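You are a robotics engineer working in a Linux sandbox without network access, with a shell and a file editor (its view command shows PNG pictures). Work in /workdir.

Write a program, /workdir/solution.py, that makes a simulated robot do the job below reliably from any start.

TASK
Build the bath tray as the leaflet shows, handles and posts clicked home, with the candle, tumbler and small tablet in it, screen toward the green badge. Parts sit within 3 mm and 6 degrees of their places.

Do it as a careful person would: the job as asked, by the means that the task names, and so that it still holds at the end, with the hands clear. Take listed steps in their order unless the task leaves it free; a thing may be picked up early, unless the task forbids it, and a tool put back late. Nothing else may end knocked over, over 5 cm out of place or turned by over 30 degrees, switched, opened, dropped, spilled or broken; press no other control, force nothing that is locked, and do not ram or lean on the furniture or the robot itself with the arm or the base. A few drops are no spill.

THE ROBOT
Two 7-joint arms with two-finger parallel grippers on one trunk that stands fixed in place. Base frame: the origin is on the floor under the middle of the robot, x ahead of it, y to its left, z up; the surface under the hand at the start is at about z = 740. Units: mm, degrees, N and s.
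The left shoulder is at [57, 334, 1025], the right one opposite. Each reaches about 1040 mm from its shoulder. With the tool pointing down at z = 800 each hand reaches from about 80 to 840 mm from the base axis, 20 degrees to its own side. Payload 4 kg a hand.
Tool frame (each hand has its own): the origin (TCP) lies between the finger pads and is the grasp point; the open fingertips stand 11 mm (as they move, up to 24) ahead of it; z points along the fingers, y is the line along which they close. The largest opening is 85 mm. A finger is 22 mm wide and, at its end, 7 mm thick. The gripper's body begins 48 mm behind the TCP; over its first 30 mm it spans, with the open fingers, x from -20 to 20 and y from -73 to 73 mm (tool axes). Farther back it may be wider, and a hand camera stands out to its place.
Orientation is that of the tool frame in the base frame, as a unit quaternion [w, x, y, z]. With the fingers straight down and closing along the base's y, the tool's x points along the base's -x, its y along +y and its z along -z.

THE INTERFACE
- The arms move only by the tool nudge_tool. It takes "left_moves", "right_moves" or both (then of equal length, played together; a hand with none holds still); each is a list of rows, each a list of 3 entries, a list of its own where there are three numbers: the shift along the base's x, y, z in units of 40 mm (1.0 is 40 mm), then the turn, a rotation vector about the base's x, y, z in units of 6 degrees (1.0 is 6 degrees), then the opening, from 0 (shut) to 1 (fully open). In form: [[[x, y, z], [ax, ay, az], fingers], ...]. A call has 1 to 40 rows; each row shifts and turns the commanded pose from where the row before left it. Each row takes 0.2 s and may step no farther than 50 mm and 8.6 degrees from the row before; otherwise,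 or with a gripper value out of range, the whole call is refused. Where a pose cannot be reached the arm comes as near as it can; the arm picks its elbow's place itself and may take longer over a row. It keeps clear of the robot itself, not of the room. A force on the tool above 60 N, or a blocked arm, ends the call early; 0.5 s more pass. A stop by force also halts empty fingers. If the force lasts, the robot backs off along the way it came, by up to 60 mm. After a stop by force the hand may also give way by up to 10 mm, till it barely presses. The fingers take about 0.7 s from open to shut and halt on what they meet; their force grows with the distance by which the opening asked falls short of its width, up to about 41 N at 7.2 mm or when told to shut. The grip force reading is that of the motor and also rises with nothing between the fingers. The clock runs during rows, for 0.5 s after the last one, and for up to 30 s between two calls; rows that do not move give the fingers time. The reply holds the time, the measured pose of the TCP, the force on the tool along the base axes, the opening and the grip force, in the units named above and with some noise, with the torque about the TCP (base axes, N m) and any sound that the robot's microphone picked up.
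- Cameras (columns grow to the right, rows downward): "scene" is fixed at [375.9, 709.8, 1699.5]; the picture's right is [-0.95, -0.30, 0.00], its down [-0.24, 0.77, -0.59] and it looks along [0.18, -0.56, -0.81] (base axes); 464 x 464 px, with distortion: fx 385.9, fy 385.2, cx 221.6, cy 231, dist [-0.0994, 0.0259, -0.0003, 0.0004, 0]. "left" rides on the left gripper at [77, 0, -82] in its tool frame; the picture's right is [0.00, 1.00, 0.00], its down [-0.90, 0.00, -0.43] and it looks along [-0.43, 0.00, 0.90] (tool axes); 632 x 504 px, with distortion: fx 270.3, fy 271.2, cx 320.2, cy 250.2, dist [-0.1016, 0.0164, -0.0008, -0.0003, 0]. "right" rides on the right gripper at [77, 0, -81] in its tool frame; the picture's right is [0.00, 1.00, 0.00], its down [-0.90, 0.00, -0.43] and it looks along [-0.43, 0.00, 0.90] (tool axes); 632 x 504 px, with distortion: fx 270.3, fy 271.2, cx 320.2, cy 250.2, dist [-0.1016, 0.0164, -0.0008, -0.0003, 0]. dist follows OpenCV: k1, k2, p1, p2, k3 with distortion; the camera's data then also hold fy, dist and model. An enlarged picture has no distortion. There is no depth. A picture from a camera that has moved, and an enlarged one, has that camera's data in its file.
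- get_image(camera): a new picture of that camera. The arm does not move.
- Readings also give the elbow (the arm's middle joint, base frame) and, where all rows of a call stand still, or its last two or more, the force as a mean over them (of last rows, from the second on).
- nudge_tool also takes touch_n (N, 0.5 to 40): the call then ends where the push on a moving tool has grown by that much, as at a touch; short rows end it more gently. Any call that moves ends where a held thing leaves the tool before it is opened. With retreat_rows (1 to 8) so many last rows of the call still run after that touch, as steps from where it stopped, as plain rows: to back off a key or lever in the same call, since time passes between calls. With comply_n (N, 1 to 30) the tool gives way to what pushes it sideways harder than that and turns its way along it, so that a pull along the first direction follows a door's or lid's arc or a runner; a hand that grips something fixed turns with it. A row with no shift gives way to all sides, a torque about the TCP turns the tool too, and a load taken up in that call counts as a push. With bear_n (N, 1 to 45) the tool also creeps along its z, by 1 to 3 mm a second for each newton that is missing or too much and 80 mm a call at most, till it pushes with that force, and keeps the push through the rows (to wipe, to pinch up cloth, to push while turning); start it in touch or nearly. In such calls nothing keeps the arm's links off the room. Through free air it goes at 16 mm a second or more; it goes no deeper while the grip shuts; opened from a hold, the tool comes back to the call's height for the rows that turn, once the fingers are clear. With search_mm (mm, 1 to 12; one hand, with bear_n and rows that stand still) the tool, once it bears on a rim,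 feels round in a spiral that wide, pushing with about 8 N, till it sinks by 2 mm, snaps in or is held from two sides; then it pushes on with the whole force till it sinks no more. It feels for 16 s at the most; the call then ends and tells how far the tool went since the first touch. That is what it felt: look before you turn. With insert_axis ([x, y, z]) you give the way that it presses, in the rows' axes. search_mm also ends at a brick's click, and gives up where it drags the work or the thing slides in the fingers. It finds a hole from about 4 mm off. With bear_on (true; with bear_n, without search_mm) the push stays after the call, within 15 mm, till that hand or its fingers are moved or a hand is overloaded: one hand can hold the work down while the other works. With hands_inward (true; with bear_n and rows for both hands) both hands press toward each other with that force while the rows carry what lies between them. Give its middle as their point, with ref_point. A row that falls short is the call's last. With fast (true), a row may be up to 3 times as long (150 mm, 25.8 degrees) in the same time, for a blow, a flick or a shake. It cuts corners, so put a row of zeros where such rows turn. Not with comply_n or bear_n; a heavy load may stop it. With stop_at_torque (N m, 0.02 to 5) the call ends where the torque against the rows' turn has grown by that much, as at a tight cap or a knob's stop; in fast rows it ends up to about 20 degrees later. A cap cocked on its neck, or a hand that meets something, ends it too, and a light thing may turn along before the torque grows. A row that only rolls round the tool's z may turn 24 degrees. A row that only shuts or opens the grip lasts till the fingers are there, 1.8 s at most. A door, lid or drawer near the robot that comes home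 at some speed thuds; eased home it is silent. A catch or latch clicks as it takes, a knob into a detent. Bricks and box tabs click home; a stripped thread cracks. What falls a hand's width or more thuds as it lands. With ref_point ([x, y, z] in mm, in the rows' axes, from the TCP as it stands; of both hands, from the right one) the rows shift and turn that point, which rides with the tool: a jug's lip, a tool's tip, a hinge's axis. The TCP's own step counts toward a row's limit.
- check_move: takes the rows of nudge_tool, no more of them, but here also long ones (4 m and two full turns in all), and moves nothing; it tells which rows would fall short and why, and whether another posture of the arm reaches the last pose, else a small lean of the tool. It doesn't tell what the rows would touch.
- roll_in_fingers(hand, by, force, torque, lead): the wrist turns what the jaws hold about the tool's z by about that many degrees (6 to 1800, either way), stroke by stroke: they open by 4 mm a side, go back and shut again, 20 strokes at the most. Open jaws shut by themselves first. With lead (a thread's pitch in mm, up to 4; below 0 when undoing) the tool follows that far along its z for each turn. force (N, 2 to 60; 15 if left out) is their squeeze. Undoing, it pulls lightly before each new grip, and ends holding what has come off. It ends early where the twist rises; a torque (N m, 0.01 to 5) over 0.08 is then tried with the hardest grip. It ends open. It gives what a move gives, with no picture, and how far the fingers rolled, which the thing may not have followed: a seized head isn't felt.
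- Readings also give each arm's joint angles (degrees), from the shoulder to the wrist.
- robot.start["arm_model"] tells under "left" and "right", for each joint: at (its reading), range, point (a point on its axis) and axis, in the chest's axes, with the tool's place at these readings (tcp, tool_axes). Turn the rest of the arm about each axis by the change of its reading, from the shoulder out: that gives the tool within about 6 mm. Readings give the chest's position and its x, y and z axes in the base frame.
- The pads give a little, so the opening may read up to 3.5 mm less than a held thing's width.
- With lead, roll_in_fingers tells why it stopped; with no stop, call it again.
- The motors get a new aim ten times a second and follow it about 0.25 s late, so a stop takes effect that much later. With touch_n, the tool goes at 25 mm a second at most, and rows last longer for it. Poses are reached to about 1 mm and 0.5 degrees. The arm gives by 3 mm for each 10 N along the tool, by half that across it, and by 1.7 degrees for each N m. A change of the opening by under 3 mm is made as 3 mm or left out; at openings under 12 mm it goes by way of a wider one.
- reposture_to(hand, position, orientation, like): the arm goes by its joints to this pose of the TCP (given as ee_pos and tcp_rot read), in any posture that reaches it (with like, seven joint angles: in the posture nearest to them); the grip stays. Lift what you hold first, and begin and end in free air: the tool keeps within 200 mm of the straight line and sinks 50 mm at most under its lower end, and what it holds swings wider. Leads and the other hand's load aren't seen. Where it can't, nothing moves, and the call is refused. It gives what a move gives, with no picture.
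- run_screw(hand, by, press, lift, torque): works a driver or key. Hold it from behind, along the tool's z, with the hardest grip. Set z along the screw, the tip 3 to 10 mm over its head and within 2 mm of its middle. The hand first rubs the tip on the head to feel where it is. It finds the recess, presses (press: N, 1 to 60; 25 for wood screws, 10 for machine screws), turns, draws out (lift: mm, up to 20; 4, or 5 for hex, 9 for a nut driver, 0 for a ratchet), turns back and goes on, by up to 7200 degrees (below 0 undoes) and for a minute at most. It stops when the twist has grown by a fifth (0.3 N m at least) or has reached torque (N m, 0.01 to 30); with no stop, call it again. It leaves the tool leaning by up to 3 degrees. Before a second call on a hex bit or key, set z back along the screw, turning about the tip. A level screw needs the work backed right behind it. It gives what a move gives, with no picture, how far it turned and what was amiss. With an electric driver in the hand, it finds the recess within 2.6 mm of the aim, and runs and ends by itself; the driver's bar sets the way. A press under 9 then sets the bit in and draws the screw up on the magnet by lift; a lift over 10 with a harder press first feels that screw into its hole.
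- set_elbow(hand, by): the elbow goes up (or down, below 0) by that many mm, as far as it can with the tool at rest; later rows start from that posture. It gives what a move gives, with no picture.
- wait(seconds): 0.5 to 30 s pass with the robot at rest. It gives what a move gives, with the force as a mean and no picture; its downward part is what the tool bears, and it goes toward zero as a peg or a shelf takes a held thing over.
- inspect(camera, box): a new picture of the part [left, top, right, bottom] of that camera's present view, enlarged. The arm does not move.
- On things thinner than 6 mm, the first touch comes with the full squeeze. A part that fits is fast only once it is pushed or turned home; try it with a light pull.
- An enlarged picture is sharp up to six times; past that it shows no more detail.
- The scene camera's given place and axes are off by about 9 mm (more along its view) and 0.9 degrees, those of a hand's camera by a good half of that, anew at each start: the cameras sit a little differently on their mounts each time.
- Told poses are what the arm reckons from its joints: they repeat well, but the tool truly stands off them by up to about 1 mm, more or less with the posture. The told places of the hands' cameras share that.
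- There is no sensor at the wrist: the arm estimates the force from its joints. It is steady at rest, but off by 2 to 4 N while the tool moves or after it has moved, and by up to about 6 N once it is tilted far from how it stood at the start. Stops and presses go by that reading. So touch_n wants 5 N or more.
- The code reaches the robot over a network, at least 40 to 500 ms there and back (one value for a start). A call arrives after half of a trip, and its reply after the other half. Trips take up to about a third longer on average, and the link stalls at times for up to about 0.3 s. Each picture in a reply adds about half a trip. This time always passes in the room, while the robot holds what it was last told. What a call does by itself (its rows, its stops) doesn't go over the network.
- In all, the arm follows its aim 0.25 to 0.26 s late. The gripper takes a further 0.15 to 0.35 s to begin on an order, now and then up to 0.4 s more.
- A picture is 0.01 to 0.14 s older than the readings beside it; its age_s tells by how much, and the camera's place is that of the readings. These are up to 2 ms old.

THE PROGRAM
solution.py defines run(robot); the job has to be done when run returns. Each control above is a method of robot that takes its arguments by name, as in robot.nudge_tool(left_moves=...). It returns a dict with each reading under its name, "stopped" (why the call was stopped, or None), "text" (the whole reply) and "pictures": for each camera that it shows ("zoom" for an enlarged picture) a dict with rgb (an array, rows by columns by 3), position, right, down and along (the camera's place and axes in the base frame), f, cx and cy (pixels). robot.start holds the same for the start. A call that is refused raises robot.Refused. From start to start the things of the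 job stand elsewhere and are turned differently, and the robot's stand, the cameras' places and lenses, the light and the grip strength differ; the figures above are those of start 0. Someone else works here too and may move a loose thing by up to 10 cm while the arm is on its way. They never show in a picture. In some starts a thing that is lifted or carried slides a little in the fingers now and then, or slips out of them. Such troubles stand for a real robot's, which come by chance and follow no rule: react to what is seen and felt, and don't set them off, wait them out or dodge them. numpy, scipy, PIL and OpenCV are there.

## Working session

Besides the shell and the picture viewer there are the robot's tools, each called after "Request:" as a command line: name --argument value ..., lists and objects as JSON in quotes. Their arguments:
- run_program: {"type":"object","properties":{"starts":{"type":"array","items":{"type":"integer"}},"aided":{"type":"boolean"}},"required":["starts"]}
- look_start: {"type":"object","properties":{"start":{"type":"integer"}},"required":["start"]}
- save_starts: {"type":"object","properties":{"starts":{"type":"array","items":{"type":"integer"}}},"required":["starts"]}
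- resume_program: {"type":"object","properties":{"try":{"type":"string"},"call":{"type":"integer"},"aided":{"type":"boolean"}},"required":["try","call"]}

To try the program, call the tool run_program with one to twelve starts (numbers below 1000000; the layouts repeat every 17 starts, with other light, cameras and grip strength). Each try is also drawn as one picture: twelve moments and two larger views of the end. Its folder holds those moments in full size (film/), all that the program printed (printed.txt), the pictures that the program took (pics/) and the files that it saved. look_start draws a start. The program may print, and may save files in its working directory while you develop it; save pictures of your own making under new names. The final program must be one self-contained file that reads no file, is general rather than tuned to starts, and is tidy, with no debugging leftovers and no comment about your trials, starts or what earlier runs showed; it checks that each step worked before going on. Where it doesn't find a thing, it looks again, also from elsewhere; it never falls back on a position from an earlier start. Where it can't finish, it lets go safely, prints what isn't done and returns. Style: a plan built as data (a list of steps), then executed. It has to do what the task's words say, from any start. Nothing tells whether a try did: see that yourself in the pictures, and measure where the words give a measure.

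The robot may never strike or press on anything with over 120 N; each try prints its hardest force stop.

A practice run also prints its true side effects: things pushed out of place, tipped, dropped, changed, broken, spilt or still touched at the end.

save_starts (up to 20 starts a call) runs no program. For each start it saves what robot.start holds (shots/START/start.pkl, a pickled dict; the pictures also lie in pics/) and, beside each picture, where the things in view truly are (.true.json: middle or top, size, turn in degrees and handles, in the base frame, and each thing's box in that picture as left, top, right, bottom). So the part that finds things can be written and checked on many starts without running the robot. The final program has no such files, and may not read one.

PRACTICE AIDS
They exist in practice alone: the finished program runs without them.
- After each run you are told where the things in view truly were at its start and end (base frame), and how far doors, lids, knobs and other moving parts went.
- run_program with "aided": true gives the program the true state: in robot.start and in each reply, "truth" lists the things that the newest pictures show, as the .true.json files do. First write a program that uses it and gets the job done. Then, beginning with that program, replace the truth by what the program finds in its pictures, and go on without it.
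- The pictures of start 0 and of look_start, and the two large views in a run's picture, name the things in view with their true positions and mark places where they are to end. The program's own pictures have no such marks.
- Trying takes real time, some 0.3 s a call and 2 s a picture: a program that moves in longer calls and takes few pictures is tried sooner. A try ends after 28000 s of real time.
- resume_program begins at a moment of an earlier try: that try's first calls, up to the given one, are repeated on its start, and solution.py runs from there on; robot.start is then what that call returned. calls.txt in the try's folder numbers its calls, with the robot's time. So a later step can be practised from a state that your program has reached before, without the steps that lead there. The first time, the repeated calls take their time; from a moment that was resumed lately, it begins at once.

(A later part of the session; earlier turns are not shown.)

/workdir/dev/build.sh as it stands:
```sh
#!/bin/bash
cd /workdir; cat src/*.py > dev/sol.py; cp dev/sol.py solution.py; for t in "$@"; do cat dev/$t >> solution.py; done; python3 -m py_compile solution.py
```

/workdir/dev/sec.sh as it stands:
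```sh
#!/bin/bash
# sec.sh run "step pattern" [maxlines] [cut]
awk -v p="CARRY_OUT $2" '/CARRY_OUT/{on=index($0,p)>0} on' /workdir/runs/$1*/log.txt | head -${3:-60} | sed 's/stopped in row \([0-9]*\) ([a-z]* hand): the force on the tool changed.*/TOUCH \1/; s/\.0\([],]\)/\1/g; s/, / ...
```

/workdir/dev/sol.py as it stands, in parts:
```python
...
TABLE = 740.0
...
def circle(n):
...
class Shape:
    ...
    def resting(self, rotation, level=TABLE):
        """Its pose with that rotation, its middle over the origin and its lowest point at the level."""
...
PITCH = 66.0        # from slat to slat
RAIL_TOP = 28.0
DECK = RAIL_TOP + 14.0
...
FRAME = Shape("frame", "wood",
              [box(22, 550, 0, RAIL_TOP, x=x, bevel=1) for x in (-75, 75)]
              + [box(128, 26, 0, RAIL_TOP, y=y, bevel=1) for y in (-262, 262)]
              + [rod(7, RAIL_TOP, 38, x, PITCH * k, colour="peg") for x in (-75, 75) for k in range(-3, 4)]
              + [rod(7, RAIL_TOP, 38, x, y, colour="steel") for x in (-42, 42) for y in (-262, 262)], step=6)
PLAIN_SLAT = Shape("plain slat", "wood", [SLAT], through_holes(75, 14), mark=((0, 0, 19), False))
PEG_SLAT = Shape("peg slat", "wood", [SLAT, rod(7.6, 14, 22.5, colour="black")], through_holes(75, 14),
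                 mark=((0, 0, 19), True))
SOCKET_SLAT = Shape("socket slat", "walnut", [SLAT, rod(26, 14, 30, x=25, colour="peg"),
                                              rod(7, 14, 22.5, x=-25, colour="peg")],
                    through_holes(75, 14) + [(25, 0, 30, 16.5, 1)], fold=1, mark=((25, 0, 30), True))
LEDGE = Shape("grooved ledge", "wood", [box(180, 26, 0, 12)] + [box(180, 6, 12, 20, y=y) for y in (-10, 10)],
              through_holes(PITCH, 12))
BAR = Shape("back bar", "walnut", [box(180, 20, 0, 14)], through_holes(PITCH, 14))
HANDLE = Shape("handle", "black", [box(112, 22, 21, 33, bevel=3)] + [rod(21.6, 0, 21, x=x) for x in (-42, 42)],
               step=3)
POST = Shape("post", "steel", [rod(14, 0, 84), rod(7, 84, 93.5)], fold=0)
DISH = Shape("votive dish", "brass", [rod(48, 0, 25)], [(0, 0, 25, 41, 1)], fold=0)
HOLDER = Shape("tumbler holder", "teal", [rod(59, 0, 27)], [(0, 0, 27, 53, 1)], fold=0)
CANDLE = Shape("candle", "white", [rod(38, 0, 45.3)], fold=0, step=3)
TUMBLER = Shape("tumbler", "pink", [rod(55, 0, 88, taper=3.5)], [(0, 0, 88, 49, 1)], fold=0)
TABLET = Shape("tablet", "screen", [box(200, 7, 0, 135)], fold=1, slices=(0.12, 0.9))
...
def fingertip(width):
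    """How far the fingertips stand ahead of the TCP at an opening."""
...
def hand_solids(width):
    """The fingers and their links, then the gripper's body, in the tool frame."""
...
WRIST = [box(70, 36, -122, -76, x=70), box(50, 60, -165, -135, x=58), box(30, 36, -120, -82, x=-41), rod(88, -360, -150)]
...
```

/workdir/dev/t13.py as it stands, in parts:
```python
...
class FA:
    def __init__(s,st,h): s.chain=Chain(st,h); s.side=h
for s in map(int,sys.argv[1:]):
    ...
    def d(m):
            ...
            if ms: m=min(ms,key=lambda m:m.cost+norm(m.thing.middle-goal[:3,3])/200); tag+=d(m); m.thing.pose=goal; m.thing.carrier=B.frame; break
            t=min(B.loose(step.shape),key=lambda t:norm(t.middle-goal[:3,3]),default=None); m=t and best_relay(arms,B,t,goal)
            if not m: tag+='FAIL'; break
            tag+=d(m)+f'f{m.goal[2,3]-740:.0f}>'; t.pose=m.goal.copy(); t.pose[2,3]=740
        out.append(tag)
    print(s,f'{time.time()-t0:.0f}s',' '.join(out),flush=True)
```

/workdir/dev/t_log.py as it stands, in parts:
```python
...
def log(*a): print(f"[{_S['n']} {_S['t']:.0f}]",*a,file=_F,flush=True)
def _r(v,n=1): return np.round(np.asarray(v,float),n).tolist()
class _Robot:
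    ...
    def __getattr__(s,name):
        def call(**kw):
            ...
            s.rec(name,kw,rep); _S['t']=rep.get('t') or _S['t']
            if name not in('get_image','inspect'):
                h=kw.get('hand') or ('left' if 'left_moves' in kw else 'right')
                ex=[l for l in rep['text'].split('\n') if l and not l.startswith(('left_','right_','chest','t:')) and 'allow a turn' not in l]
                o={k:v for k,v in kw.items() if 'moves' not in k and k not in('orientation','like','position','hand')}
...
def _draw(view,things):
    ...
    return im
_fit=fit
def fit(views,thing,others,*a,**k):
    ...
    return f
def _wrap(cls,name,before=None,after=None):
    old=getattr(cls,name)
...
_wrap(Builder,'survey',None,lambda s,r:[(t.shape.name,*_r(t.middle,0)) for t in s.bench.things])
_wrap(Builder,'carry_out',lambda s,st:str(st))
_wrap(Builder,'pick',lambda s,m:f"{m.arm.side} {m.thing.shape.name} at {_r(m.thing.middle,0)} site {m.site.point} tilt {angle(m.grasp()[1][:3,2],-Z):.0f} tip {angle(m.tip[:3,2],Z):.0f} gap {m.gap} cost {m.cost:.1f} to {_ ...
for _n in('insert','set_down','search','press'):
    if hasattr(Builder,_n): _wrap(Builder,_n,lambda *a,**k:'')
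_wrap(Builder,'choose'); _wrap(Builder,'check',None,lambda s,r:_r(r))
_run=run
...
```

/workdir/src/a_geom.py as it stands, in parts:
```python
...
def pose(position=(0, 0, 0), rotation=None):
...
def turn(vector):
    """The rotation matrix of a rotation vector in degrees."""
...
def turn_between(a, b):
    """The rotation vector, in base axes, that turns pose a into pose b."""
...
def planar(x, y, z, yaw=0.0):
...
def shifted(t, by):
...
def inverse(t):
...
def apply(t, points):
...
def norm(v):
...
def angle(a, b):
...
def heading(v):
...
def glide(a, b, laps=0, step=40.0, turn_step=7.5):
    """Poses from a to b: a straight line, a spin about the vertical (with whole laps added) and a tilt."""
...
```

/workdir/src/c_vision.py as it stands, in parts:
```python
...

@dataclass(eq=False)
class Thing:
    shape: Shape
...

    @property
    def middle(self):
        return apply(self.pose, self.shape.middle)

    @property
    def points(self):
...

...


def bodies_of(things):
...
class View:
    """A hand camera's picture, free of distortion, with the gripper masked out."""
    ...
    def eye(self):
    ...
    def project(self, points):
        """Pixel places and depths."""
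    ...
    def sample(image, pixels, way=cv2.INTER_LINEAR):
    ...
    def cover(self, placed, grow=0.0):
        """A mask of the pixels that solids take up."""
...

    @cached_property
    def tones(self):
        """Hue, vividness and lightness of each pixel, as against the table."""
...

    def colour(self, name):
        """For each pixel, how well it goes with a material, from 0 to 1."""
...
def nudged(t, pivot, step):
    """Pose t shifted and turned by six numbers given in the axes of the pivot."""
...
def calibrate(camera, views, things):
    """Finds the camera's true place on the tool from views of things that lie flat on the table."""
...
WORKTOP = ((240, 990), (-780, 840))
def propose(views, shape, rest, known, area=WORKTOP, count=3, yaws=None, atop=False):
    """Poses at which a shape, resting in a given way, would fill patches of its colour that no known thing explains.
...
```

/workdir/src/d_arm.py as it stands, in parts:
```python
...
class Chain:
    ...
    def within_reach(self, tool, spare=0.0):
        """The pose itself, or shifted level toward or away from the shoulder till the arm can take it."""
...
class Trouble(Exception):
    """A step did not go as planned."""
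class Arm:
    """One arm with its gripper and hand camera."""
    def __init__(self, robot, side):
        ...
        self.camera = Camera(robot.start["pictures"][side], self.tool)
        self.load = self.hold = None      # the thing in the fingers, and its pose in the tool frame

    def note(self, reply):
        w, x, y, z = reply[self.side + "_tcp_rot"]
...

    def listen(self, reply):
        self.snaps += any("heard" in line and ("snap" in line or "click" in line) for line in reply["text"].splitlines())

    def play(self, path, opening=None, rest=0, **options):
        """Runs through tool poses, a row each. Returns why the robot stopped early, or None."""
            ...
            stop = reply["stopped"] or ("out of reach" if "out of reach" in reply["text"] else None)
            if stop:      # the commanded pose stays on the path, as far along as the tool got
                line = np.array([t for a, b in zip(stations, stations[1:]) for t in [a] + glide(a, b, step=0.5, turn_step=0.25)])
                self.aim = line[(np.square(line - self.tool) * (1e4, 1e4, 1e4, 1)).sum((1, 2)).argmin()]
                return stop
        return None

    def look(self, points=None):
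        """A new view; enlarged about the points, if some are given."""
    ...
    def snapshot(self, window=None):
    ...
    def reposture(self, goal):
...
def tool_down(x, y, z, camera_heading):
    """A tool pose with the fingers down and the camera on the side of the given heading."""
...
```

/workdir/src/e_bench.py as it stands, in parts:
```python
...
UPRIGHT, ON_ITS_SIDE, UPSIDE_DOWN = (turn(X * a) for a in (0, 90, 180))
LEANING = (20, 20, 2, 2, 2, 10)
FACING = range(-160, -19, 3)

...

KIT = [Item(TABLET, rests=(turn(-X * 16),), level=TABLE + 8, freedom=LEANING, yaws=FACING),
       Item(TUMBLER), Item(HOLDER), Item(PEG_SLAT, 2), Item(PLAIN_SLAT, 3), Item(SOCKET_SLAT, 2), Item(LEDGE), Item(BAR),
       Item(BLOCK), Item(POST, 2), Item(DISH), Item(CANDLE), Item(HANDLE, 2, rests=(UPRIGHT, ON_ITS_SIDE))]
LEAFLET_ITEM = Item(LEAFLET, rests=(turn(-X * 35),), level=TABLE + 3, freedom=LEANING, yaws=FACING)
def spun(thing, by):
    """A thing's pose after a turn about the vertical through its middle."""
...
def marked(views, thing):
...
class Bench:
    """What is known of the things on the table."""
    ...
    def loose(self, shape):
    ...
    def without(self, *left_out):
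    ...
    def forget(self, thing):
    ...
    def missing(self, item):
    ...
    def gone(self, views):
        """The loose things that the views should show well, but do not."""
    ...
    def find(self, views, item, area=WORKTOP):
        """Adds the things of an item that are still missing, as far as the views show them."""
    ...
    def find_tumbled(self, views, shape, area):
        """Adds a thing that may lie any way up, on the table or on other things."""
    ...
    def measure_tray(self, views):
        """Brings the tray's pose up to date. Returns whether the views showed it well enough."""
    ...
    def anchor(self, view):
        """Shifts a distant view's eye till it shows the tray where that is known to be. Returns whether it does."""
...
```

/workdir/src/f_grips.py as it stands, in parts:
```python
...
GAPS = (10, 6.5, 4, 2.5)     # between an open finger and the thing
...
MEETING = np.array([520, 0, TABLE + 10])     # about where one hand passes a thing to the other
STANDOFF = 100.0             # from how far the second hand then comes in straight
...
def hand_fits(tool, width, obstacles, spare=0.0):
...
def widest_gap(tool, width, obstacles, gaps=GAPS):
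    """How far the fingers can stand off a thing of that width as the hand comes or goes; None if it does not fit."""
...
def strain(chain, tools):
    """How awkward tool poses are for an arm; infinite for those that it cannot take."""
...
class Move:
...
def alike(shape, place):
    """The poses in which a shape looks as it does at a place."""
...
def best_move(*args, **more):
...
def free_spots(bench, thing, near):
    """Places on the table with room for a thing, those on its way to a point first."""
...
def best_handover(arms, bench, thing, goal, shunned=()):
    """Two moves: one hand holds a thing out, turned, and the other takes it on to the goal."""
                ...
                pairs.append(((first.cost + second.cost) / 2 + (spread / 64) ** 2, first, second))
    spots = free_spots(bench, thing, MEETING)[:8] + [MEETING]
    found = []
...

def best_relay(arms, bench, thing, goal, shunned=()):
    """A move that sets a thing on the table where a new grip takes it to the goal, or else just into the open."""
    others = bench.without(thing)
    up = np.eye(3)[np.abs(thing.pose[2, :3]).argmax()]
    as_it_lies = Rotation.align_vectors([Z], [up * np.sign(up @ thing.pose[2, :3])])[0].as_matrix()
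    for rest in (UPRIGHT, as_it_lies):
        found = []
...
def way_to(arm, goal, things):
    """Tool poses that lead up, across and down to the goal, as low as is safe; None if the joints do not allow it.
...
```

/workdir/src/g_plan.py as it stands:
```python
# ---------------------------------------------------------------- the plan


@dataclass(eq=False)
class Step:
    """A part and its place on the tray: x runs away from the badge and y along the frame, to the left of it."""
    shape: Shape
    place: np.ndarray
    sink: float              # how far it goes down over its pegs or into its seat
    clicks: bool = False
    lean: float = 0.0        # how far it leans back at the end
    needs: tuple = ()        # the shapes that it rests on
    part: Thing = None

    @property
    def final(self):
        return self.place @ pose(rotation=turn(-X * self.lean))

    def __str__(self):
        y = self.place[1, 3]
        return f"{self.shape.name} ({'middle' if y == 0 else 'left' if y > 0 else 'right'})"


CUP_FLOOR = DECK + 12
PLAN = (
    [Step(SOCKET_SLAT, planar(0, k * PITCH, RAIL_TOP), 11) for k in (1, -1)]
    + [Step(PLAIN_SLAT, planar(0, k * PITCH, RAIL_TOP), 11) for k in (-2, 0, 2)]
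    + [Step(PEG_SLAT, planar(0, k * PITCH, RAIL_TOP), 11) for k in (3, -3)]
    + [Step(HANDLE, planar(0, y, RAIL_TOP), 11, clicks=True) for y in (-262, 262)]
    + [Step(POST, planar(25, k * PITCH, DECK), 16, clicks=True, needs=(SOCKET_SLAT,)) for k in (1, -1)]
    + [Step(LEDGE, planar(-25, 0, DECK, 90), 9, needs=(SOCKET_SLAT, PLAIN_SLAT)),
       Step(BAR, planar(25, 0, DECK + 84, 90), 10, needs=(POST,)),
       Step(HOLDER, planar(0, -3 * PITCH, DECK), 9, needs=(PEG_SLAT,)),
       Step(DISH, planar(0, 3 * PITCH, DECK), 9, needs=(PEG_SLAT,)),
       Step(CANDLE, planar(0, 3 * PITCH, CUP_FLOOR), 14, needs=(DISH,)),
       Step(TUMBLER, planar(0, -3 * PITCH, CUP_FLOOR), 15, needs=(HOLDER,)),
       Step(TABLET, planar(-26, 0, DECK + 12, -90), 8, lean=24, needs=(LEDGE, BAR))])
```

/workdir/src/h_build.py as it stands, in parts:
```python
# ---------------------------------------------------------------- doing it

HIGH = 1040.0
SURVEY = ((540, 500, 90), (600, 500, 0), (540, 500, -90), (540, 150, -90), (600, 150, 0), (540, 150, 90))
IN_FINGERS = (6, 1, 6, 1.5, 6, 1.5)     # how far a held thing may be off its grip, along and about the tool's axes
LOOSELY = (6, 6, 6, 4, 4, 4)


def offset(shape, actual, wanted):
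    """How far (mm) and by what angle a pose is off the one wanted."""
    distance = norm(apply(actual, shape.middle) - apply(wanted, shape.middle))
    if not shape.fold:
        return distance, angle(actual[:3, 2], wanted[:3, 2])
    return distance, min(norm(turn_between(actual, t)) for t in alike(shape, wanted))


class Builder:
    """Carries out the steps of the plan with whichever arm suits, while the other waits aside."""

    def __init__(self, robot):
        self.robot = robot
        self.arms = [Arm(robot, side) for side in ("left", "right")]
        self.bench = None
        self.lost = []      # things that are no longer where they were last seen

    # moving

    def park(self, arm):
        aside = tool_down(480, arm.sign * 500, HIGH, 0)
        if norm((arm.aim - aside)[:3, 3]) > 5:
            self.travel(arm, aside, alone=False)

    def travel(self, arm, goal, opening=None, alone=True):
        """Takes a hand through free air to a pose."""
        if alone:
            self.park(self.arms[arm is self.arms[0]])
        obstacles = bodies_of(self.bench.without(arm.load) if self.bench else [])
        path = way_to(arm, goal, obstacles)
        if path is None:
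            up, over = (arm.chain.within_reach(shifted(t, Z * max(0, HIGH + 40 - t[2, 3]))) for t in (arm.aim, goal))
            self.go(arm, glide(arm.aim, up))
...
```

```bash
cd /workdir && python3 - <<'E'
def sub(f,a,b,n=1):
    s=open(f).read(); assert a in s,(f,a); open(f,'w').write(s.replace(a,b,n))
f='src/d_arm.py'
sub(f,"""            if stop:      # the commanded pose stays on the path, as far along as the tool got
                line = np.array([t for a, b in zip(stations, stations[1:]) for t in [a] + glide(a, b, step=0.5, turn_step=0.25)])
                self.aim = line[(np.square(line - self.tool) * (1e4, 1e4, 1e4, 1)).sum((1, 2)).argmin()]
                return stop
""","""            if stop:      # the commanded pose is then the measured one, or the nearest on the path
                line = np.array([t for a, b in zip(stations, stations[1:]) for t in [a] + glide(a, b, step=0.5, turn_step=0.25)])
                nearest = line[(np.square(line - self.tool) * (1e4, 1e4, 1e4, 1)).sum((1, 2)).argmin()]
                self.aim = self.tool if "the measured one" in reply["text"] else nearest
                return stop
""")
sub(f,'''    def listen(self, reply):''','''    @property
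    def hand(self):
        return self.tool, hand_solids(self.width) + WRIST

    def listen(self, reply):''')
f='src/c_vision.py'
sub(f,'''    @cached_property
    def tones(self):''','''    def without(self, hand):
        """The view with the other hand masked out too."""
        self.free[self.cover([hand], 2.5) > 0] = 0
        return self

    @cached_property
    def tones(self):''')
open('src/g_plan.py','w').write('''# ---------------------------------------------------------------- the plan


@dataclass(eq=False)
class Step:
    """A part and its place on the tray: x runs away from the badge and y along the frame, to the left of it."""
    shape: Shape
    place: np.ndarray
    sink: float              # how far it goes down over its pegs or into its seat
    clicks: bool = False
    lean: float = 0.0        # how far it leans back at the end

    @property
    def final(self):
        return self.place @ pose(rotation=turn(-X * self.lean))

    def __str__(self):
        y = self.place[1, 3]
        return f"{self.shape.name} ({'middle' if y == 0 else 'left' if y > 0 else 'right'})"


CUP_FLOOR = DECK + 13
PLAN = (
    [Step(SOCKET_SLAT, planar(0, k * PITCH, RAIL_TOP), 11) for k in (1, -1)]
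    + [Step(PLAIN_SLAT, planar(0, k * PITCH, RAIL_TOP), 11) for k in (-2, 0, 2)]
    + [Step(PEG_SLAT, planar(0, k * PITCH, RAIL_TOP), 11) for k in (3, -3)]
    + [Step(HANDLE, planar(0, y, RAIL_TOP), 11, clicks=True) for y in (-262, 262)]
    + [Step(POST, planar(25, k * PITCH, DECK + 1), 15, clicks=True) for k in (1, -1)]
    + [Step(LEDGE, planar(-25, 0, DECK, 90), 9),
       Step(BAR, planar(25, 0, DECK + 85, 90), 10),
       Step(HOLDER, planar(0, -3 * PITCH, DECK), 9),
       Step(DISH, planar(0, 3 * PITCH, DECK), 9),
       Step(CANDLE, planar(0, 3 * PITCH, CUP_FLOOR), 13),
       Step(TUMBLER, planar(0, -3 * PITCH, CUP_FLOOR), 14),
       Step(TABLET, planar(-26, 0, DECK + 13, -90), 7, lean=24)])


''')
open('src/h_build.py','w').write('''# ---------------------------------------------------------------- doing it

HIGH = 1040.0
SURVEY = ((540, 500, 90), (600, 500, 0), (540, 500, -90), (540, 150, -90), (600, 150, 0), (540, 150, 90))
IN_FINGERS = (6, 1, 6, 1.5, 6, 1.5)     # how far a held thing may be off its grip, along and about the tool's axes
LOOSELY = (6, 6, 6, 4, 4, 4)
ATTEMPTS = 8
HARDEST_PRESS = 47.0


def agrees(shape, actual, wanted):
    """Whether a pose is within 2.5 mm and 4 degrees of the one wanted."""
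    if shape.fold:
        askew = min(norm(turn_between(actual, t)) for t in alike(shape, wanted))
    else:
        askew = angle(actual[:3, 2], wanted[:3, 2])
    return norm(apply(actual, shape.middle) - apply(wanted, shape.middle)) < 2.5 and askew < 4


class Builder:
    """Carries out the steps of the plan with whichever arm suits, while the other watches from the side."""

    def __init__(self, robot):
        self.arms = [Arm(robot, side) for side in ("left", "right")]
        self.troubles = (Trouble, robot.Refused)
        self.bench = None
        self.lost = []         # things that are no longer where they were last seen
        self.clicked = []      # steps whose part was heard to click home

    def other(self, arm):
        return self.arms[arm is self.arms[0]]

    def part_at(self, step):
        """The thing that sits at a step's place, if any."""
        for thing in self.bench.things if self.bench else []:
            if thing.shape is step.shape and agrees(thing.shape, thing.pose, self.bench.frame.pose @ step.final):
                thing.carrier = self.bench.frame
                return thing
        return None

    def undone(self):
        return [step for step in PLAN if not self.part_at(step) or (step.clicks and step not in self.clicked)]

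    # moving

    def park(self, arm):
        aside = pose((480, arm.sign * 500, HIGH), turn(X * (180 - arm.sign * 30)))
        if norm((arm.aim - aside)[:3, 3]) > 30 or norm(turn_between(arm.aim, aside)) > 10:
            self.travel(arm, aside, alone=False)

    def travel(self, arm, goal, opening=None, alone=True):
        """Takes a hand through free air to a pose."""
        if alone:
            self.park(self.other(arm))
        things = self.bench.without(*(a.load for a in self.arms)) if self.bench else []
        path = way_to(arm, goal, things)
        if path is None:
            up, over = (arm.chain.within_reach(shifted(t, Z * max(0, HIGH + 40 - t[2, 3]))) for t in (arm.aim, goal))
            self.go(arm, glide(arm.aim, up))
            arm.reposture(over)
            path = way_to(arm, goal, things)
        if path is None:
            raise Trouble("the arm finds no way there")
        if self.go(arm, path, opening, rest=1):
            raise Trouble("the arm was stopped on its way")
        for _ in range(2):
            if norm((arm.tool - goal)[:3, 3]) < 2.5 and norm(turn_between(arm.tool, goal)) < 1.2:
                return
            self.go(arm, [], rest=2)
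        arm.aim = arm.tool

    def go(self, arm, path, opening=None, **options):
        """Plays a path and makes sure that the load is still in the fingers. Returns why the arm stopped early."""
        stop = arm.play(path, opening, **options)
        if arm.load:
            thing = arm.load
            thing.pose = arm.tool @ arm.hold
            if arm.width < arm.opening + 1.0:
                arm.load = None
                self.lose(thing)
                raise Trouble("it slipped out of the fingers")
        return stop

    def ease_down(self, arm, goal):
        """Lowers the load to a pose in short steps, each of which makes up for what the last one missed."""
        lead, twist = np.zeros((2, 3))
        wanted = arm.aim @ arm.hold
        for height in (4, 2, 1, 0.5, 0):
            miss, askew = (wanted - arm.tool @ arm.hold)[:3, 3] * (1, 1, 0), turn_between(arm.tool @ arm.hold, wanted)
            if height < 2 and norm(miss) < 0.5 and norm(askew) < 0.5:
                return
            lead += (1 if height == 4 else 0.8) * miss.clip(-3, 3)
            twist += 0.5 * askew.clip(-1, 1) * (norm(askew) > 0.35)
            wanted = shifted(goal, Z * height)
            self.go(arm, glide(arm.aim, nudged(wanted, pose(wanted[:3, 3]), np.r_[lead, twist]) @ inverse(arm.hold), step=10))

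    # finding things

    def survey(self):
        """Looks over the table, measures where the cameras sit on the hands, and finds the frame and the parts."""
        pictures = []
        for arm in self.arms:
            arm.reposture(tool_down(540, arm.sign * 500, HIGH, arm.sign * 90))
        for arm in self.arms:
            for x, y, camera in SURVEY:
                self.travel(arm, arm.chain.within_reach(tool_down(x, arm.sign * y, HIGH, arm.sign * camera)), 85, alone=False)
                pictures.append(arm.snapshot())
            self.park(arm)
        views = [View(*picture) for picture in pictures]
        frames = [Thing(FRAME, t) for t in propose(views, FRAME, FRAME.resting(UPRIGHT), [], count=1)]
        if not frames:
            raise Trouble("the frame is not to be seen")
        slats = propose(views, PLAIN_SLAT, PLAIN_SLAT.resting(UPRIGHT), frames, count=5)
        for arm in self.arms:
            calibrate(arm.camera, [v for v in views if v.camera is arm.camera], frames + [Thing(PLAIN_SLAT, t) for t in slats])
        views = [View(*picture) for picture in pictures]
        bench = Bench(frames[0])
        if not bench.measure_tray(views):
            raise Trouble("the frame is not to be seen")
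        bench.find(views, LEAFLET_ITEM, ((bench.frame.middle[0] + 200, 1150), WORKTOP[1]))
        self.bench = bench
        self.take_stock(views, WORKTOP, [])
        self.face_badge()

    def face_badge(self):
        """Turns the frame's model so that its x points away from the green badge."""
        frame = self.bench.frame
        for by in (0, 180) if frame.pose[0, 0] > 0 else (180, 180):
            frame.pose = spun(frame, by)
            side = apply(frame.pose, list(product([-86], range(-12, 13, 3), range(10, 19, 2))))
            arm = self.look_from(apply(frame.pose, (-190, 0, 290)), side.mean(0))
            view = arm.look(side)
            if view.sample(view.colour("green"), view.project(side)[0]).mean() > 0.25:
                return
        raise Trouble("the badge is not to be seen")

    def look_from(self, eye, target, arms=None):
        """Takes a hand's camera about to a point, with a target in its view. Returns the arm."""
        choices = []
        for arm, camera, rise in product(arms or self.arms, range(0, 360, 15), (0, 40, 80)):
            tool = tool_down(0, 0, 0, camera)
            wanted = shifted(tool, eye - (tool @ arm.camera.mount)[:3, 3])
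            tool = arm.chain.within_reach(shifted(wanted, Z * rise), spare=15)
            seen = apply(inverse(tool), target) - arm.camera.mount[:3, 3]
            aside = abs(np.degrees(np.arctan2(-seen[0], seen[2])) - 12) / 12 + abs(np.degrees(np.arctan2(seen[1], seen[2]))) / 40
            choices.append((norm((tool - wanted)[:3, 3]) / 25 + aside, arm, tool))
        arm, tool = easiest(choices, 85, self.bench.things, 25)
        self.travel(arm, tool, 85)
        return arm

    def look_around(self, centre):
        """Views of a spot from three sides."""
        arm = min(self.arms, key=lambda a: norm(a.chain.shoulder - centre) + norm(a.aim[:3, 3] - centre) / 4)
        centre = np.r_[centre[:2], TABLE]
        return [self.look_from(centre + side * 100 + Z * 290, centre, [arm]).look() for side in circle(3)]

    def side_view(self, arm, thing):
        """What the waiting arm sees of a thing over the tray, as a list of one view or none."""
        around = thing.middle + circle(8) * 70
        view = self.other(arm).look(np.vstack([thing.points, around * (1, 1, 0) + Z * (TABLE + DECK)])).without(arm.hand)
        return [view] if self.bench.anchor(view) else []

    def lose(self, *things):
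        for thing in things:
            self.lost.append(thing)
            self.bench.forget(thing)

    def take_stock(self, views, area, shapes):
        """Checks the known things against the views and looks in them for missing ones; for some shapes any way up."""
        bench = self.bench
        bench.measure_tray(views)
        for thing in bench.gone(views):
            bench.forget(thing)
            shapes = shapes + [thing.shape]
        for item in KIT:
            if item.shape is not POST:
                bench.find(views, item, area)
        for item in KIT:
            if bench.missing(item) and item.shape in shapes:
                bench.find_tumbled(views, item.shape, area)

    def search(self, shape, centre=None):
        """Looks for the missing things of a shape: about where one was last seen, then all over the table."""
        item = next(item for item in KIT if item.shape is shape)
        spots = [np.array([x, y, TABLE]) for y in (480, 160, -160, -480) for x in (400, 700)]
        if centre is not None:
            spots = [centre] + sorted(spots, key=lambda spot: norm(spot - centre))
        for spot in spots:
            if self.bench.missing(item):
                self.take_stock(self.look_around(spot), [(c - 220, c + 220) for c in spot[:2]], [shape])

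    def confirm(self, arm, thing):
        """Looks whether a thing and those around it still are where they were seen, and brings its pose up to date."""
        views, bench = [arm.look()], self.bench
        for seen in [thing.carrier, thing] if thing.carrier else [thing]:
            if seen.carrier:
                views.append(arm.look(seen.points))
            result = refit(views, seen, bench.things, (3, 3, 0.5, 0.5, 0.5, 3) if seen.carrier else (10, 10, 1, 0.5, 0.5, 6))
            if result.support < 0.4 or not marked(views, Thing(seen.shape, result.pose)):
                self.lose(seen)
                break
            shift = (apply(result.pose, seen.shape.middle) - seen.middle) * (1, 1, 0)
            bench.move(seen, shifted(spun(seen, turn_between(seen.pose, result.pose)[2]), shift))
        self.lose(*bench.gone(views[:1]))
        if self.lost:
            raise Trouble("things are no longer where they were")

    def measure_load(self, arm, views):
        """Finds how the load lies in the fingers. Returns whether the views showed it well enough."""
        thing = arm.load
        result = refit(views, thing, self.bench.things, IN_FINGERS, arm.tool @ pose(Z * 12))
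        if result.support > 0.3:
            thing.pose, arm.hold = result.pose, inverse(arm.tool) @ result.pose
        return result.support > 0.3

    # handling

    def choose(self, step, shunned):
        """The next moves for a step, and whether they end at the step's place."""
        bench = self.bench
        goal = bench.frame.pose @ step.place
        parts = sorted(bench.loose(step.shape), key=lambda t: t.middle @ bench.frame.pose[:3, 1])
        rank = sum(s.shape is step.shape and s.place[1, 3] < step.place[1, 3] for s in self.undone())
        parts.insert(0, parts.pop(min(rank, len(parts) - 1)))
        parts.sort(key=lambda t: (np.abs(apply(inverse(bench.frame.pose), t.points)[:, :2]) > (86, 275)).any(1).all())
        top = 2 * step.shape.middle
        leeway = apply(bench.frame.pose @ step.final, top) - apply(goal, top)
        for part in parts:
            move = best_move(self.arms, part, goal, bench.without(part), leeway=leeway, shunned=shunned)
            legs = [move] if move else best_handover(self.arms, bench, part, goal, shunned)
            if legs:
                return legs, True
            legs = best_relay(self.arms, bench, part, goal, shunned)
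            if legs:
                return legs, False
        raise Trouble("no grip suits it as it lies")

    def grip(self, move):
        """Comes in straight and shuts the fingers on a thing. Returns what went wrong, or None."""
        arm, thing, site = move.arm, move.thing, move.site
        entry, grasp = move.grasp()
        self.go(arm, glide(arm.aim, arm.chain.within_reach(entry @ pose(-Z * 36))))
        if self.go(arm, glide(arm.aim, entry, step=5), touch_n=10):
            self.go(arm, glide(arm.aim, arm.aim @ pose(-Z * 40)))
            return "the fingers met something on their way to it"
        if norm((grasp - entry)[:3, 3]) > 5:
            self.go(arm, glide(entry, grasp, step=5), site.width + 10)
        self.go(arm, [grasp], site.width - site.squeeze, rest=4)
        if not max(site.width - 4.5, arm.opening + 1.0) < arm.width < site.width + 2.5:
            self.let_go(arm, site.width + 2 * move.gap)
            return "the fingers did not close on it"
        arm.load, arm.hold, thing.carrier = thing, inverse(arm.tool) @ thing.pose @ move.tip, None
        arm.hold = shifted(arm.hold, -Y * apply(arm.hold, site.point)[1])
        return None

    def pick(self, move):
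        arm, thing = move.arm, move.thing
        self.travel(arm, arm.chain.within_reach(move.grasp()[0] @ pose(-Z * 50)), move.site.width + 2 * move.gap)
        self.confirm(arm, thing)
        arm.origin = replace(thing, pose=thing.pose @ move.tip)
        fault = self.grip(move)
        if fault:
            self.lose(thing.carrier or thing)
            raise Trouble(fault)
        self.go(arm, glide(arm.aim, arm.chain.within_reach(shifted(arm.aim, Z * 24)), step=8))

    def hand_over(self, first, second):
        """Holds the load out and lets the other hand take it."""
        giver, taker = first.arm, second.arm
        self.travel(giver, first.goal @ inverse(giver.hold))
        self.measure_load(giver, [giver.look()])
        try:
            self.travel(taker, second.grasp()[0] @ pose(-Z * STANDOFF), second.site.width + 2 * second.gap, alone=False)
            self.go(taker, glide(taker.aim, second.grasp()[0] @ pose(-Z * 55)), rest=1)
            self.go(giver, [])
            seen = self.measure_load(giver, [giver.look().without(taker.hand), taker.look().without(giver.hand)])
            fault = self.grip(second) if seen else "it cannot be made out in the fingers"
            if fault:
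                raise Trouble(fault)
            taker.origin = None
            self.let_go(giver, first.site.width + 2 * second.gap)
        finally:
            free = giver if taker.load else taker
            self.go(free, glide(free.aim, free.chain.within_reach(free.aim @ pose(-Z * 60))))
            self.park(free)

    def let_go(self, arm, opening=None):
        """Opens the fingers as far as there is room and draws the hand back."""
        if opening is None:
            gap = widest_gap(shifted(arm.tool, Z * 1.5), arm.width + 1, bodies_of(self.bench.without(arm.load)), GAPS[1:])
            opening = arm.width + 2 + 2 * (gap or GAPS[-1])
        arm.load = None
        self.go(arm, [], opening, rest=2)
        self.go(arm, glide(arm.aim, arm.aim @ pose(-Z * 20), step=10)
                + [arm.chain.within_reach(arm.aim @ pose(-Z * 50))], rest=1)

    def lean_back(self, arm, by):
        """Lets the upright load sink back between the loosened fingers till it leans on its rest."""
        thing, arm.load = arm.load, None
        top, facing = 2 * thing.shape.middle, turn(Z * heading(thing.pose[:3, 0]))
        self.go(arm, [], 22, rest=2)
        self.go(arm, [shifted(arm.aim, facing @ (turn(-X * lean) @ top - top) * 0.92) for lean in np.linspace(0, by, 14)])
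        self.let_go(arm, 50)

    def set_down(self, arm, goal):
        """Lowers the load to a pose, or till it touches, and lets it go."""
        thing = arm.load
        self.travel(arm, shifted(goal, Z * 30) @ inverse(arm.hold))
        self.measure_load(arm, [arm.look()])
        end = goal @ inverse(arm.hold)
        self.go(arm, glide(arm.aim, shifted(end, Z * 18), step=10))
        if self.go(arm, glide(arm.aim, shifted(end, -Z * 1.5), step=2), touch_n=8):
            self.go(arm, [shifted(arm.aim, Z * 0.5)])
        if thing.shape is TABLET:
            self.lean_back(arm, STAND_LEAN)
            thing.pose = planar(*goal[:3, 3], heading(goal[:3, 0])) @ pose(rotation=turn(-X * STAND_LEAN))
        else:
            self.let_go(arm)
            thing.pose = goal

    def put_back(self, arm):
        """Frees a hand: sets its load where it took it from, or else on a free spot."""
        thing, origin = arm.load, arm.origin
        if origin and np.isfinite(strain(arm.chain, origin.pose @ inverse(arm.hold))):
            self.set_down(arm, origin.pose)
            thing.carrier = origin.carrier
            return
        rest = thing.shape.resting(nearest_rest(thing))
        choices = [(rank / 4, arm, planar(*spot[:2], 0, yaw) @ rest @ inverse(arm.hold))
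                   for rank, spot in enumerate(free_spots(self.bench, thing, thing.middle)) for yaw in range(0, 360, 30)]
        self.set_down(arm, easiest(choices, arm.width + 10, self.bench.without(thing))[1] @ arm.hold)

    def insert(self, move, step):
        """Lines the load up with its place, by sight, and lowers it till it is seated."""
        arm, thing, bench = move.arm, move.thing, self.bench
        place = inverse(bench.frame.pose) @ move.goal

        def above(height):
            return shifted(bench.frame.pose @ place, Z * height) @ inverse(arm.hold)

        def measure():
            views = [arm.look()]
            if not bench.measure_tray(views):
                raise Trouble("the tray cannot be made out")
            if not self.measure_load(arm, views + self.side_view(arm, thing)):
                raise Trouble("it cannot be made out in the fingers")
            return (thing.pose - bench.frame.pose @ place)[2, 3]

        self.travel(arm, above(step.sink + 22))
        measure()
        for _ in range(3):
            self.go(arm, glide(arm.aim, above(step.sink + 9), step=10), rest=1)
            measure()
            self.ease_down(arm, above(step.sink + 1.5) @ arm.hold)
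            self.go(arm, glide(arm.aim, shifted(arm.aim, Z * (above(-3) - arm.aim)[2, 3]), step=1.5), touch_n=10)
            if measure() < 3.5:
                break
        else:
            self.go(arm, glide(arm.aim, above(step.sink + 22), step=10))
            raise Trouble("it does not go into its seat")
        self.go(arm, [shifted(arm.aim, Z * ((arm.tool - arm.aim)[2, 3] + 0.3))])
        if step.lean:
            self.lean_back(arm, step.lean)
        else:
            self.let_go(arm)

    def check(self, arm, thing, step):
        """Looks whether a part that was let go sits in its place; from more sides if the first look leaves doubt."""
        bench = self.bench
        thing.pose, thing.carrier = bench.frame.pose @ step.final, bench.frame
        for thorough in (False, True)[bool(step.lean):]:
            views = self.look_around(thing.middle) if thorough else [arm.look()]
            bench.measure_tray(views)
            result = refit(views if thorough else views + self.side_view(arm, thing), thing, bench.things, LOOSELY)
            if result.support > 0.5 and agrees(thing.shape, result.pose, thing.pose):
                return
        thing.pose, thing.carrier = result.pose, None
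        if result.support <= 0.5:
            self.lose(thing)
        raise Trouble("it does not sit in its place")

    def press(self, step):
        """Presses a seated part with the shut fingers, a little harder each time, till it clicks home."""
        part = self.part_at(step)
        top = apply(part.pose, 2 * part.shape.middle) + Z * fingertip(0)
        arm, tool = easiest([(0, arm, tool_down(*top, camera)) for arm in self.arms for camera in range(0, 360, 15)],
                            0, self.bench.without(part))
        self.travel(arm, shifted(tool, Z * 30))
        self.go(arm, [], 0, rest=2)
        snaps, idle = arm.snaps, arm.force[2]
        if not self.go(arm, glide(arm.aim, shifted(tool, Z * 3), step=4), touch_n=10):
            while arm.snaps == snaps and arm.force[2] - idle < HARDEST_PRESS and arm.tool[2, 3] > top[2] - 6:
                self.go(arm, glide(arm.aim, shifted(arm.aim, -Z * (3 if arm.force[2] - idle < 35 else 1.5)), step=1.5), rest=1)
        clicked = arm.snaps > snaps
        if clicked and arm.force[2] - idle < 40:
            self.go(arm, glide(arm.aim, shifted(arm.aim, -Z * 3), step=1.5), rest=1)
        self.go(arm, glide(arm.aim, shifted(tool, Z * 30), step=10))
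        if not clicked:
            self.check(arm, part, step)
            raise Trouble("it does not click home")
        self.clicked.append(step)

    # following the plan

    def bring(self, step, shunned):
        """Takes a part to its place, or one move nearer to it."""
        if not self.bench.loose(step.shape):
            self.search(step.shape)
        if not self.bench.loose(step.shape):
            raise Trouble("it is not to be seen")
        legs, final = self.choose(step, shunned)
        arm, thing = legs[-1].arm, legs[-1].thing
        snaps = arm.snaps
        try:
            self.pick(legs[0])
            if len(legs) > 1:
                self.hand_over(*legs)
            if final:
                self.insert(legs[-1], step)
                self.check(arm, thing, step)
                self.clicked += [step] * (arm.snaps > snaps)
            else:
                self.set_down(arm, legs[-1].goal)
                thing.pose = planar(*thing.middle[:2], 0) @ thing.shape.resting(thing.pose[:3, :3])
        except self.troubles:
            shunned += [leg for leg in legs if leg.arm.load]
            raise

    def attempt(self, step, shunned):
        """Does the next thing that a step needs."""
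        for arm in self.arms:
            if arm.load:
                self.put_back(arm)
        while self.lost:
            thing = self.lost.pop()
            self.search(thing.shape, thing.middle)
        if step not in self.undone()[:1]:
            return
        if not self.part_at(step):
            self.bring(step, shunned)
        if self.part_at(step) and step in self.undone():
            self.press(step)

    def build(self):
        """Works at the first step that is not done, again and again, till none is left."""
        attempts, shunned, why = dict.fromkeys(PLAN, 0), {step: [] for step in PLAN}, ""
        while self.undone():
            step = self.undone()[0]
            attempts[step] += 1
            if attempts[step] > ATTEMPTS:
                raise Trouble(f"{step}: {why}")
            try:
                self.attempt(step, shunned[step])
            except self.troubles as trouble:
                why = trouble

    def stand_clear(self):
        for action, arm in product((self.put_back, self.park), self.arms):
            try:
                if arm.load or action == self.park:
                    action(arm)
            except self.troubles as trouble:
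                print(f"The {arm.side} hand is not clear: {trouble}.")


def run(robot):
    builder = Builder(robot)
    try:
        builder.survey()
        builder.build()
    except builder.troubles as trouble:
        print(f"Stopped: {trouble}.")
    builder.stand_clear()
    undone = builder.undone()
    print("Not done: " + ", ".join(map(str, undone)) + "." if undone else "The bath tray is built.")
''')
f='src/f_grips.py'
sub(f,'''@dataclass
class Move:''','''def easiest(choices, width, things, spare=0.0):
    """Of choices (cost, arm, tool pose), the arm and pose that are easiest to take and leave the hand room."""
    obstacles = bodies_of(things)
    costs = [cost + strain(arm.chain, tool) + norm((tool - arm.aim)[:3, 3]) / 500 + norm(turn_between(arm.aim, tool)) / 300
             for cost, arm, tool in choices]
    for k in np.argsort(costs)[:np.isfinite(costs).sum()]:
        if hand_fits(choices[k][2], width, obstacles, spare):
            return choices[k][1:]
    raise Trouble("no hand can get there")


@dataclass
class Move:''')
sub(f,'''def best_relay(''','''def nearest_rest(thing):
    """The rotation that lays a thing level on the side that is now lowest."""
    up = np.eye(3)[np.abs(thing.pose[2, :3]).argmax()]
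    return Rotation.align_vectors([Z], [up * np.sign(up @ thing.pose[2, :3])])[0].as_matrix()


def best_relay(''')
sub(f,"""    up = np.eye(3)[np.abs(thing.pose[2, :3]).argmax()]
    as_it_lies = Rotation.align_vectors([Z], [up * np.sign(up @ thing.pose[2, :3])])[0].as_matrix()
    for rest in (UPRIGHT, as_it_lies):""","""    for rest in (UPRIGHT, nearest_rest(thing)):""")
f='src/e_bench.py'
sub(f,"FACING = range","STAND_LEAN = 16.0\nFACING = range")
sub(f,"turn(-X * 16)","turn(-X * STAND_LEAN)")
f='src/d_arm.py'
sub(f,"""in the tool frame
""","""in the tool frame
        self.origin = None                # that thing as it was when this hand picked it up
""")
f='dev/t_log.py'
s=open(f).read()
i=s.index("_fit=fit"); j=s.index("def _wrap")
s=s[:i]+'''_vi=View.__init__
def _vinit(s,p,c,w,t):
    _vi(s,p,c,w,t); s.raw=(p,c,w,t); s.call=_S['n']; s.hands=[]
View.__init__=_vinit
_vw=View.without
def _vwo(s,h): s.hands.append((h[0],2*abs(h[1][0].pose[1,3])-7.5)); return _vw(s,h)
View.without=_vwo
def _pack(views):
    return [dict(call=v.call,pic={a:b for a,b in v.raw[0].items() if a!='rgb'},cam=dict(vars(v.camera)),width=v.raw[2],tool=v.raw[3],now=v.tool,hands=v.hands) for v in views]
def _things(ts): return [(t.shape.name,t.pose,ts.index(t.carrier) if t.carrier in ts else None) for t in ts]
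_D=open('fits.pkl','wb')
def _true(thing,p):
    key=thing.shape.name.split()[-1]; c=[t for t in _S.get('truth',[]) if t['name'].split()[-1]==key and 'centre' in t]
    return min(c,key=lambda t:norm(np.array(t['centre'])-p),default=None)
def _report(who,views,thing,f,pic=True):
    m=apply(f.pose,thing.shape.middle); t=_true(thing,m)
    log('  fit',who,thing.shape.name,len(views),f'sup {f.support:.2f} n {f.count} dbt {f.doubt:.2f} d',_r(m-thing.middle),'r',_r(turn_between(thing.pose,f.pose)),'at',_r(m),*(('ERR',_r(m-t['centre']),'tilt',t.get('tilt')) if t else ()))
    if pic: cv2.imwrite(f"f{_S['n']:03d}_{thing.shape.name.split()[-1]}.jpg",np.hstack([cv2.resize(_draw(v,[Thing(thing.shape,f.pose)]),(712,584)) for v in views]))
    return t
_fit=fit
def fit(views,thing,others,*a,**k):
    f=_fit(views,thing,others,*a,**k); st=traceback.extract_stack(limit=3); who=st[1].name
    if len(views)<=3 and (who=='fit_tray' and (f.support<0.6 or norm((f.pose-thing.pose)[:3,3])>1.5) or who=='gone' and f.support<0.4 and f.count>20):
        _report(st[0].name if who=='fit_tray' else who,views,thing,f,f.support<0.5)
    return f
_refit=refit
def refit(views,thing,others,*a):
    f=_refit(views,thing,others,*a); who=traceback.extract_stack(limit=2)[0].name
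    t=_report(who,views,thing,f)
    pickle.dump(dict(who=who,n=_S['n'],views=_pack(views),thing=(thing.shape.name,thing.pose),index=others.index(thing) if thing in others else None,others=_things(others),args=a,result=f.pose,truth=t),_D); _D.flush()
    return f
_ts=Builder.take_stock
def _take(s,views,area,shapes):
    pickle.dump(dict(who='stock',n=_S['n'],views=_pack(views),others=_things(s.bench.things),area=area,shapes=[x.name for x in shapes],truth=_S.get('truth')),_D); _D.flush()
    return _ts(s,views,area,shapes)
Builder.take_stock=_take
'''+s[j:]
s=s.replace("""            if name not in('get_image','inspect'):
""","""            if name in('get_image','inspect'):
                t=rep.get('truth') or []; _S['truth']=_S.get('truth',[])+list(t['things'] if isinstance(t,dict) else t)
                if 'heard' in rep['text']: log('  . pic',[l for l in rep['text'].split('\\n') if 'heard' in l])
            else:
                _S['truth']=[]
""")
s=s.replace("and 'allow a turn' not in l]","and 'allow a turn' not in l and not l.startswith('stopped')]")
s=s.replace("_wrap(Builder,'carry_out',lambda s,st:str(st))","_wrap(Builder,'attempt',lambda s,st,sh:str(st))")
s=s.replace("('insert','set_down','search','press')","('insert','set_down','search','press','hand_over','put_back','check','review')")
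s=s.replace("; _wrap(Builder,'check',None,lambda s,r:_r(r))","")
open(f,'w').write(s)
sub('dev/sec.sh','p="CARRY_OUT $2" \'/CARRY_OUT/','p="ATTEMPT $2" \'/ATTEMPT/')
f='dev/t13.py'
sub(f,"s.side=h","s.side=h; s.sign=s.chain.sign")
sub(f,"m=t and best_relay(arms,B,t,goal)\n","""m=t and best_handover(arms,B,t,goal)
            if m: tag+=d(m[0])+f'@{m[0].goal[:3,3].round()}'+'/'.join(f'{angle((m[0].goal@k.grip)[:3,2],-Z):.0f}' for k in m)+f'>>x{m[1].site.point[0]}p{angle(m[1].grip[:3,2],-Z):.0f}'; t.pose=goal; t.carrier=B.frame; break
            m=t and best_relay(arms,B,t,goal); m=m and m[0]
""")
sub(f,"        out.append(tag)","        if len(tag)>7: out.append(tag)")
E
dev/build.sh && cd dev && time bash all13.sh
```

```text
0 5s sla:rg6.5 han:lx-42@[ 456. -350.  798.]45/45>>x0p0 han:rx-42@[ 486. -370.  798.]45/45>>x0p0 tab:r2t16
1 4s han:lx42@[ 444. -410.  798.]45/45>>x0p0 han:rx42@[ 486. -430.  798.]45/45>>x0p0 bar:r11t11 tab:rt16
2 4s han:lx42@[ 423. -289.  798.]45/45>>x0p0 han:rx42@[ 428. -308.  798.]45/45>>x0p0 tab:r7t22
3 4s han:r8x42@[ 507. -281.  801.]45/45>>x0p0 han:lx42@[453. 491. 798.]45/45>>x0p0 bar:r7t7 hol:lg2.5 tab:r7t22
4 4s han:rx42@[382. 382. 798.]45/45>>x0p0 han:lx42@[398. 398. 798.]45/45>>x0p0 led:r7t7 tab:r2t16
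5 3s sla:r30x25 han:r38x-42@[ 519. -309.  822.]40/40>>x0p15 han:rx-42@[ 504. -220.  798.]45/45>>x0p0 tab:l18t22
6 4s sla:r30x25 han:lx-42@[ 472. -292.  798.]45/45>>x0p0 han:rx-42@[ 486. -310.  798.]45/45>>x0p0 tab:r7t22
7 3s han:lx42@[398. 368. 798.]45/45>>x0p0 tab:r7t22
8 5s han:lx-42@[ 486. -320.  798.]45/45>>x0p0 han:rx-42@[ 428. -278.  798.]45/45>>x0p0 bar:r7g2.5 tab:r7t22
9 5s han:lx42@[507. 341. 798.]45/45>>x0p0 han:rx42@[ 458. -428.  798.]45/45>>x0p0 pos:rg6.5 led:r39t11x-60 tab:r2t16
10 2s han:lx42@[414. 340. 798.]45/45>>x0p0 han:FAIL led:rx20g2.5 tab:r1t16
11 4s han:lx-42@[ 412. -382.  798.]45/45>>x0p0 han:rx42@[ 398. -398.  798.]45/45>>x0p0 tab:r1t16
12 2s han:rx42@[417. 499. 798.]45/45>>x0p0 tab:l11t22
13 4s han:lx42@[ 423. -319.  798.]45/45>>x0p0 han:rx-42@[ 428. -338.  798.]45/45>>x0p0 bar:r7t7 tab:r1t16
14 4s han:lx-42@[ 456. -320.  798.]45/45>>x0p0 han:rx-42@[382. 412. 798.]45/45>>x0p0 tab:r1t16
real	0m32.281s
user	0m59.154s
sys	0m0.298s
```

```bash
cd /workdir && python3 - <<'E'
def sub(f,a,b,n=1):
    s=open(f).read(); assert a in s,(f,a); open(f,'w').write(s.replace(a,b,n))
sub('src/f_grips.py',"spots = free_spots(bench, thing, MEETING)[:8] + [MEETING]","spots = [spot for spot in free_spots(bench, thing, MEETING) if abs(spot[1]) < 180] + [MEETING]")
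E
dev/build.sh t_log.py && cd dev && python3 t13.py 0 3 5 && cd .. && python3 -c "
import ast;ast.parse(open('solution.py').read())" && python3 -m pyflakes dev/sol.py 2>&1 | head
```

```text
0 5s sla:rg6.5 han:lx-42@[520.  12. 823.]45/45>>x0p0 han:rx-42@[526. -10. 823.]45/45>>x0p0 tab:r2t16
3 4s han:r8x42@[518. -12. 830.]45/45>>x0p8 han:lx42@[524.  11. 827.]45/45>>x0p8 bar:r7t7 hol:lg2.5 tab:r7t22
5 4s sla:r30x25 han:r38x-42@[514. -11. 847.]40/40>>x0p15 han:rx-42@[520. -12. 823.]45/45>>x0p0 tab:l18t22
python3.13: No module named pyflakes
```

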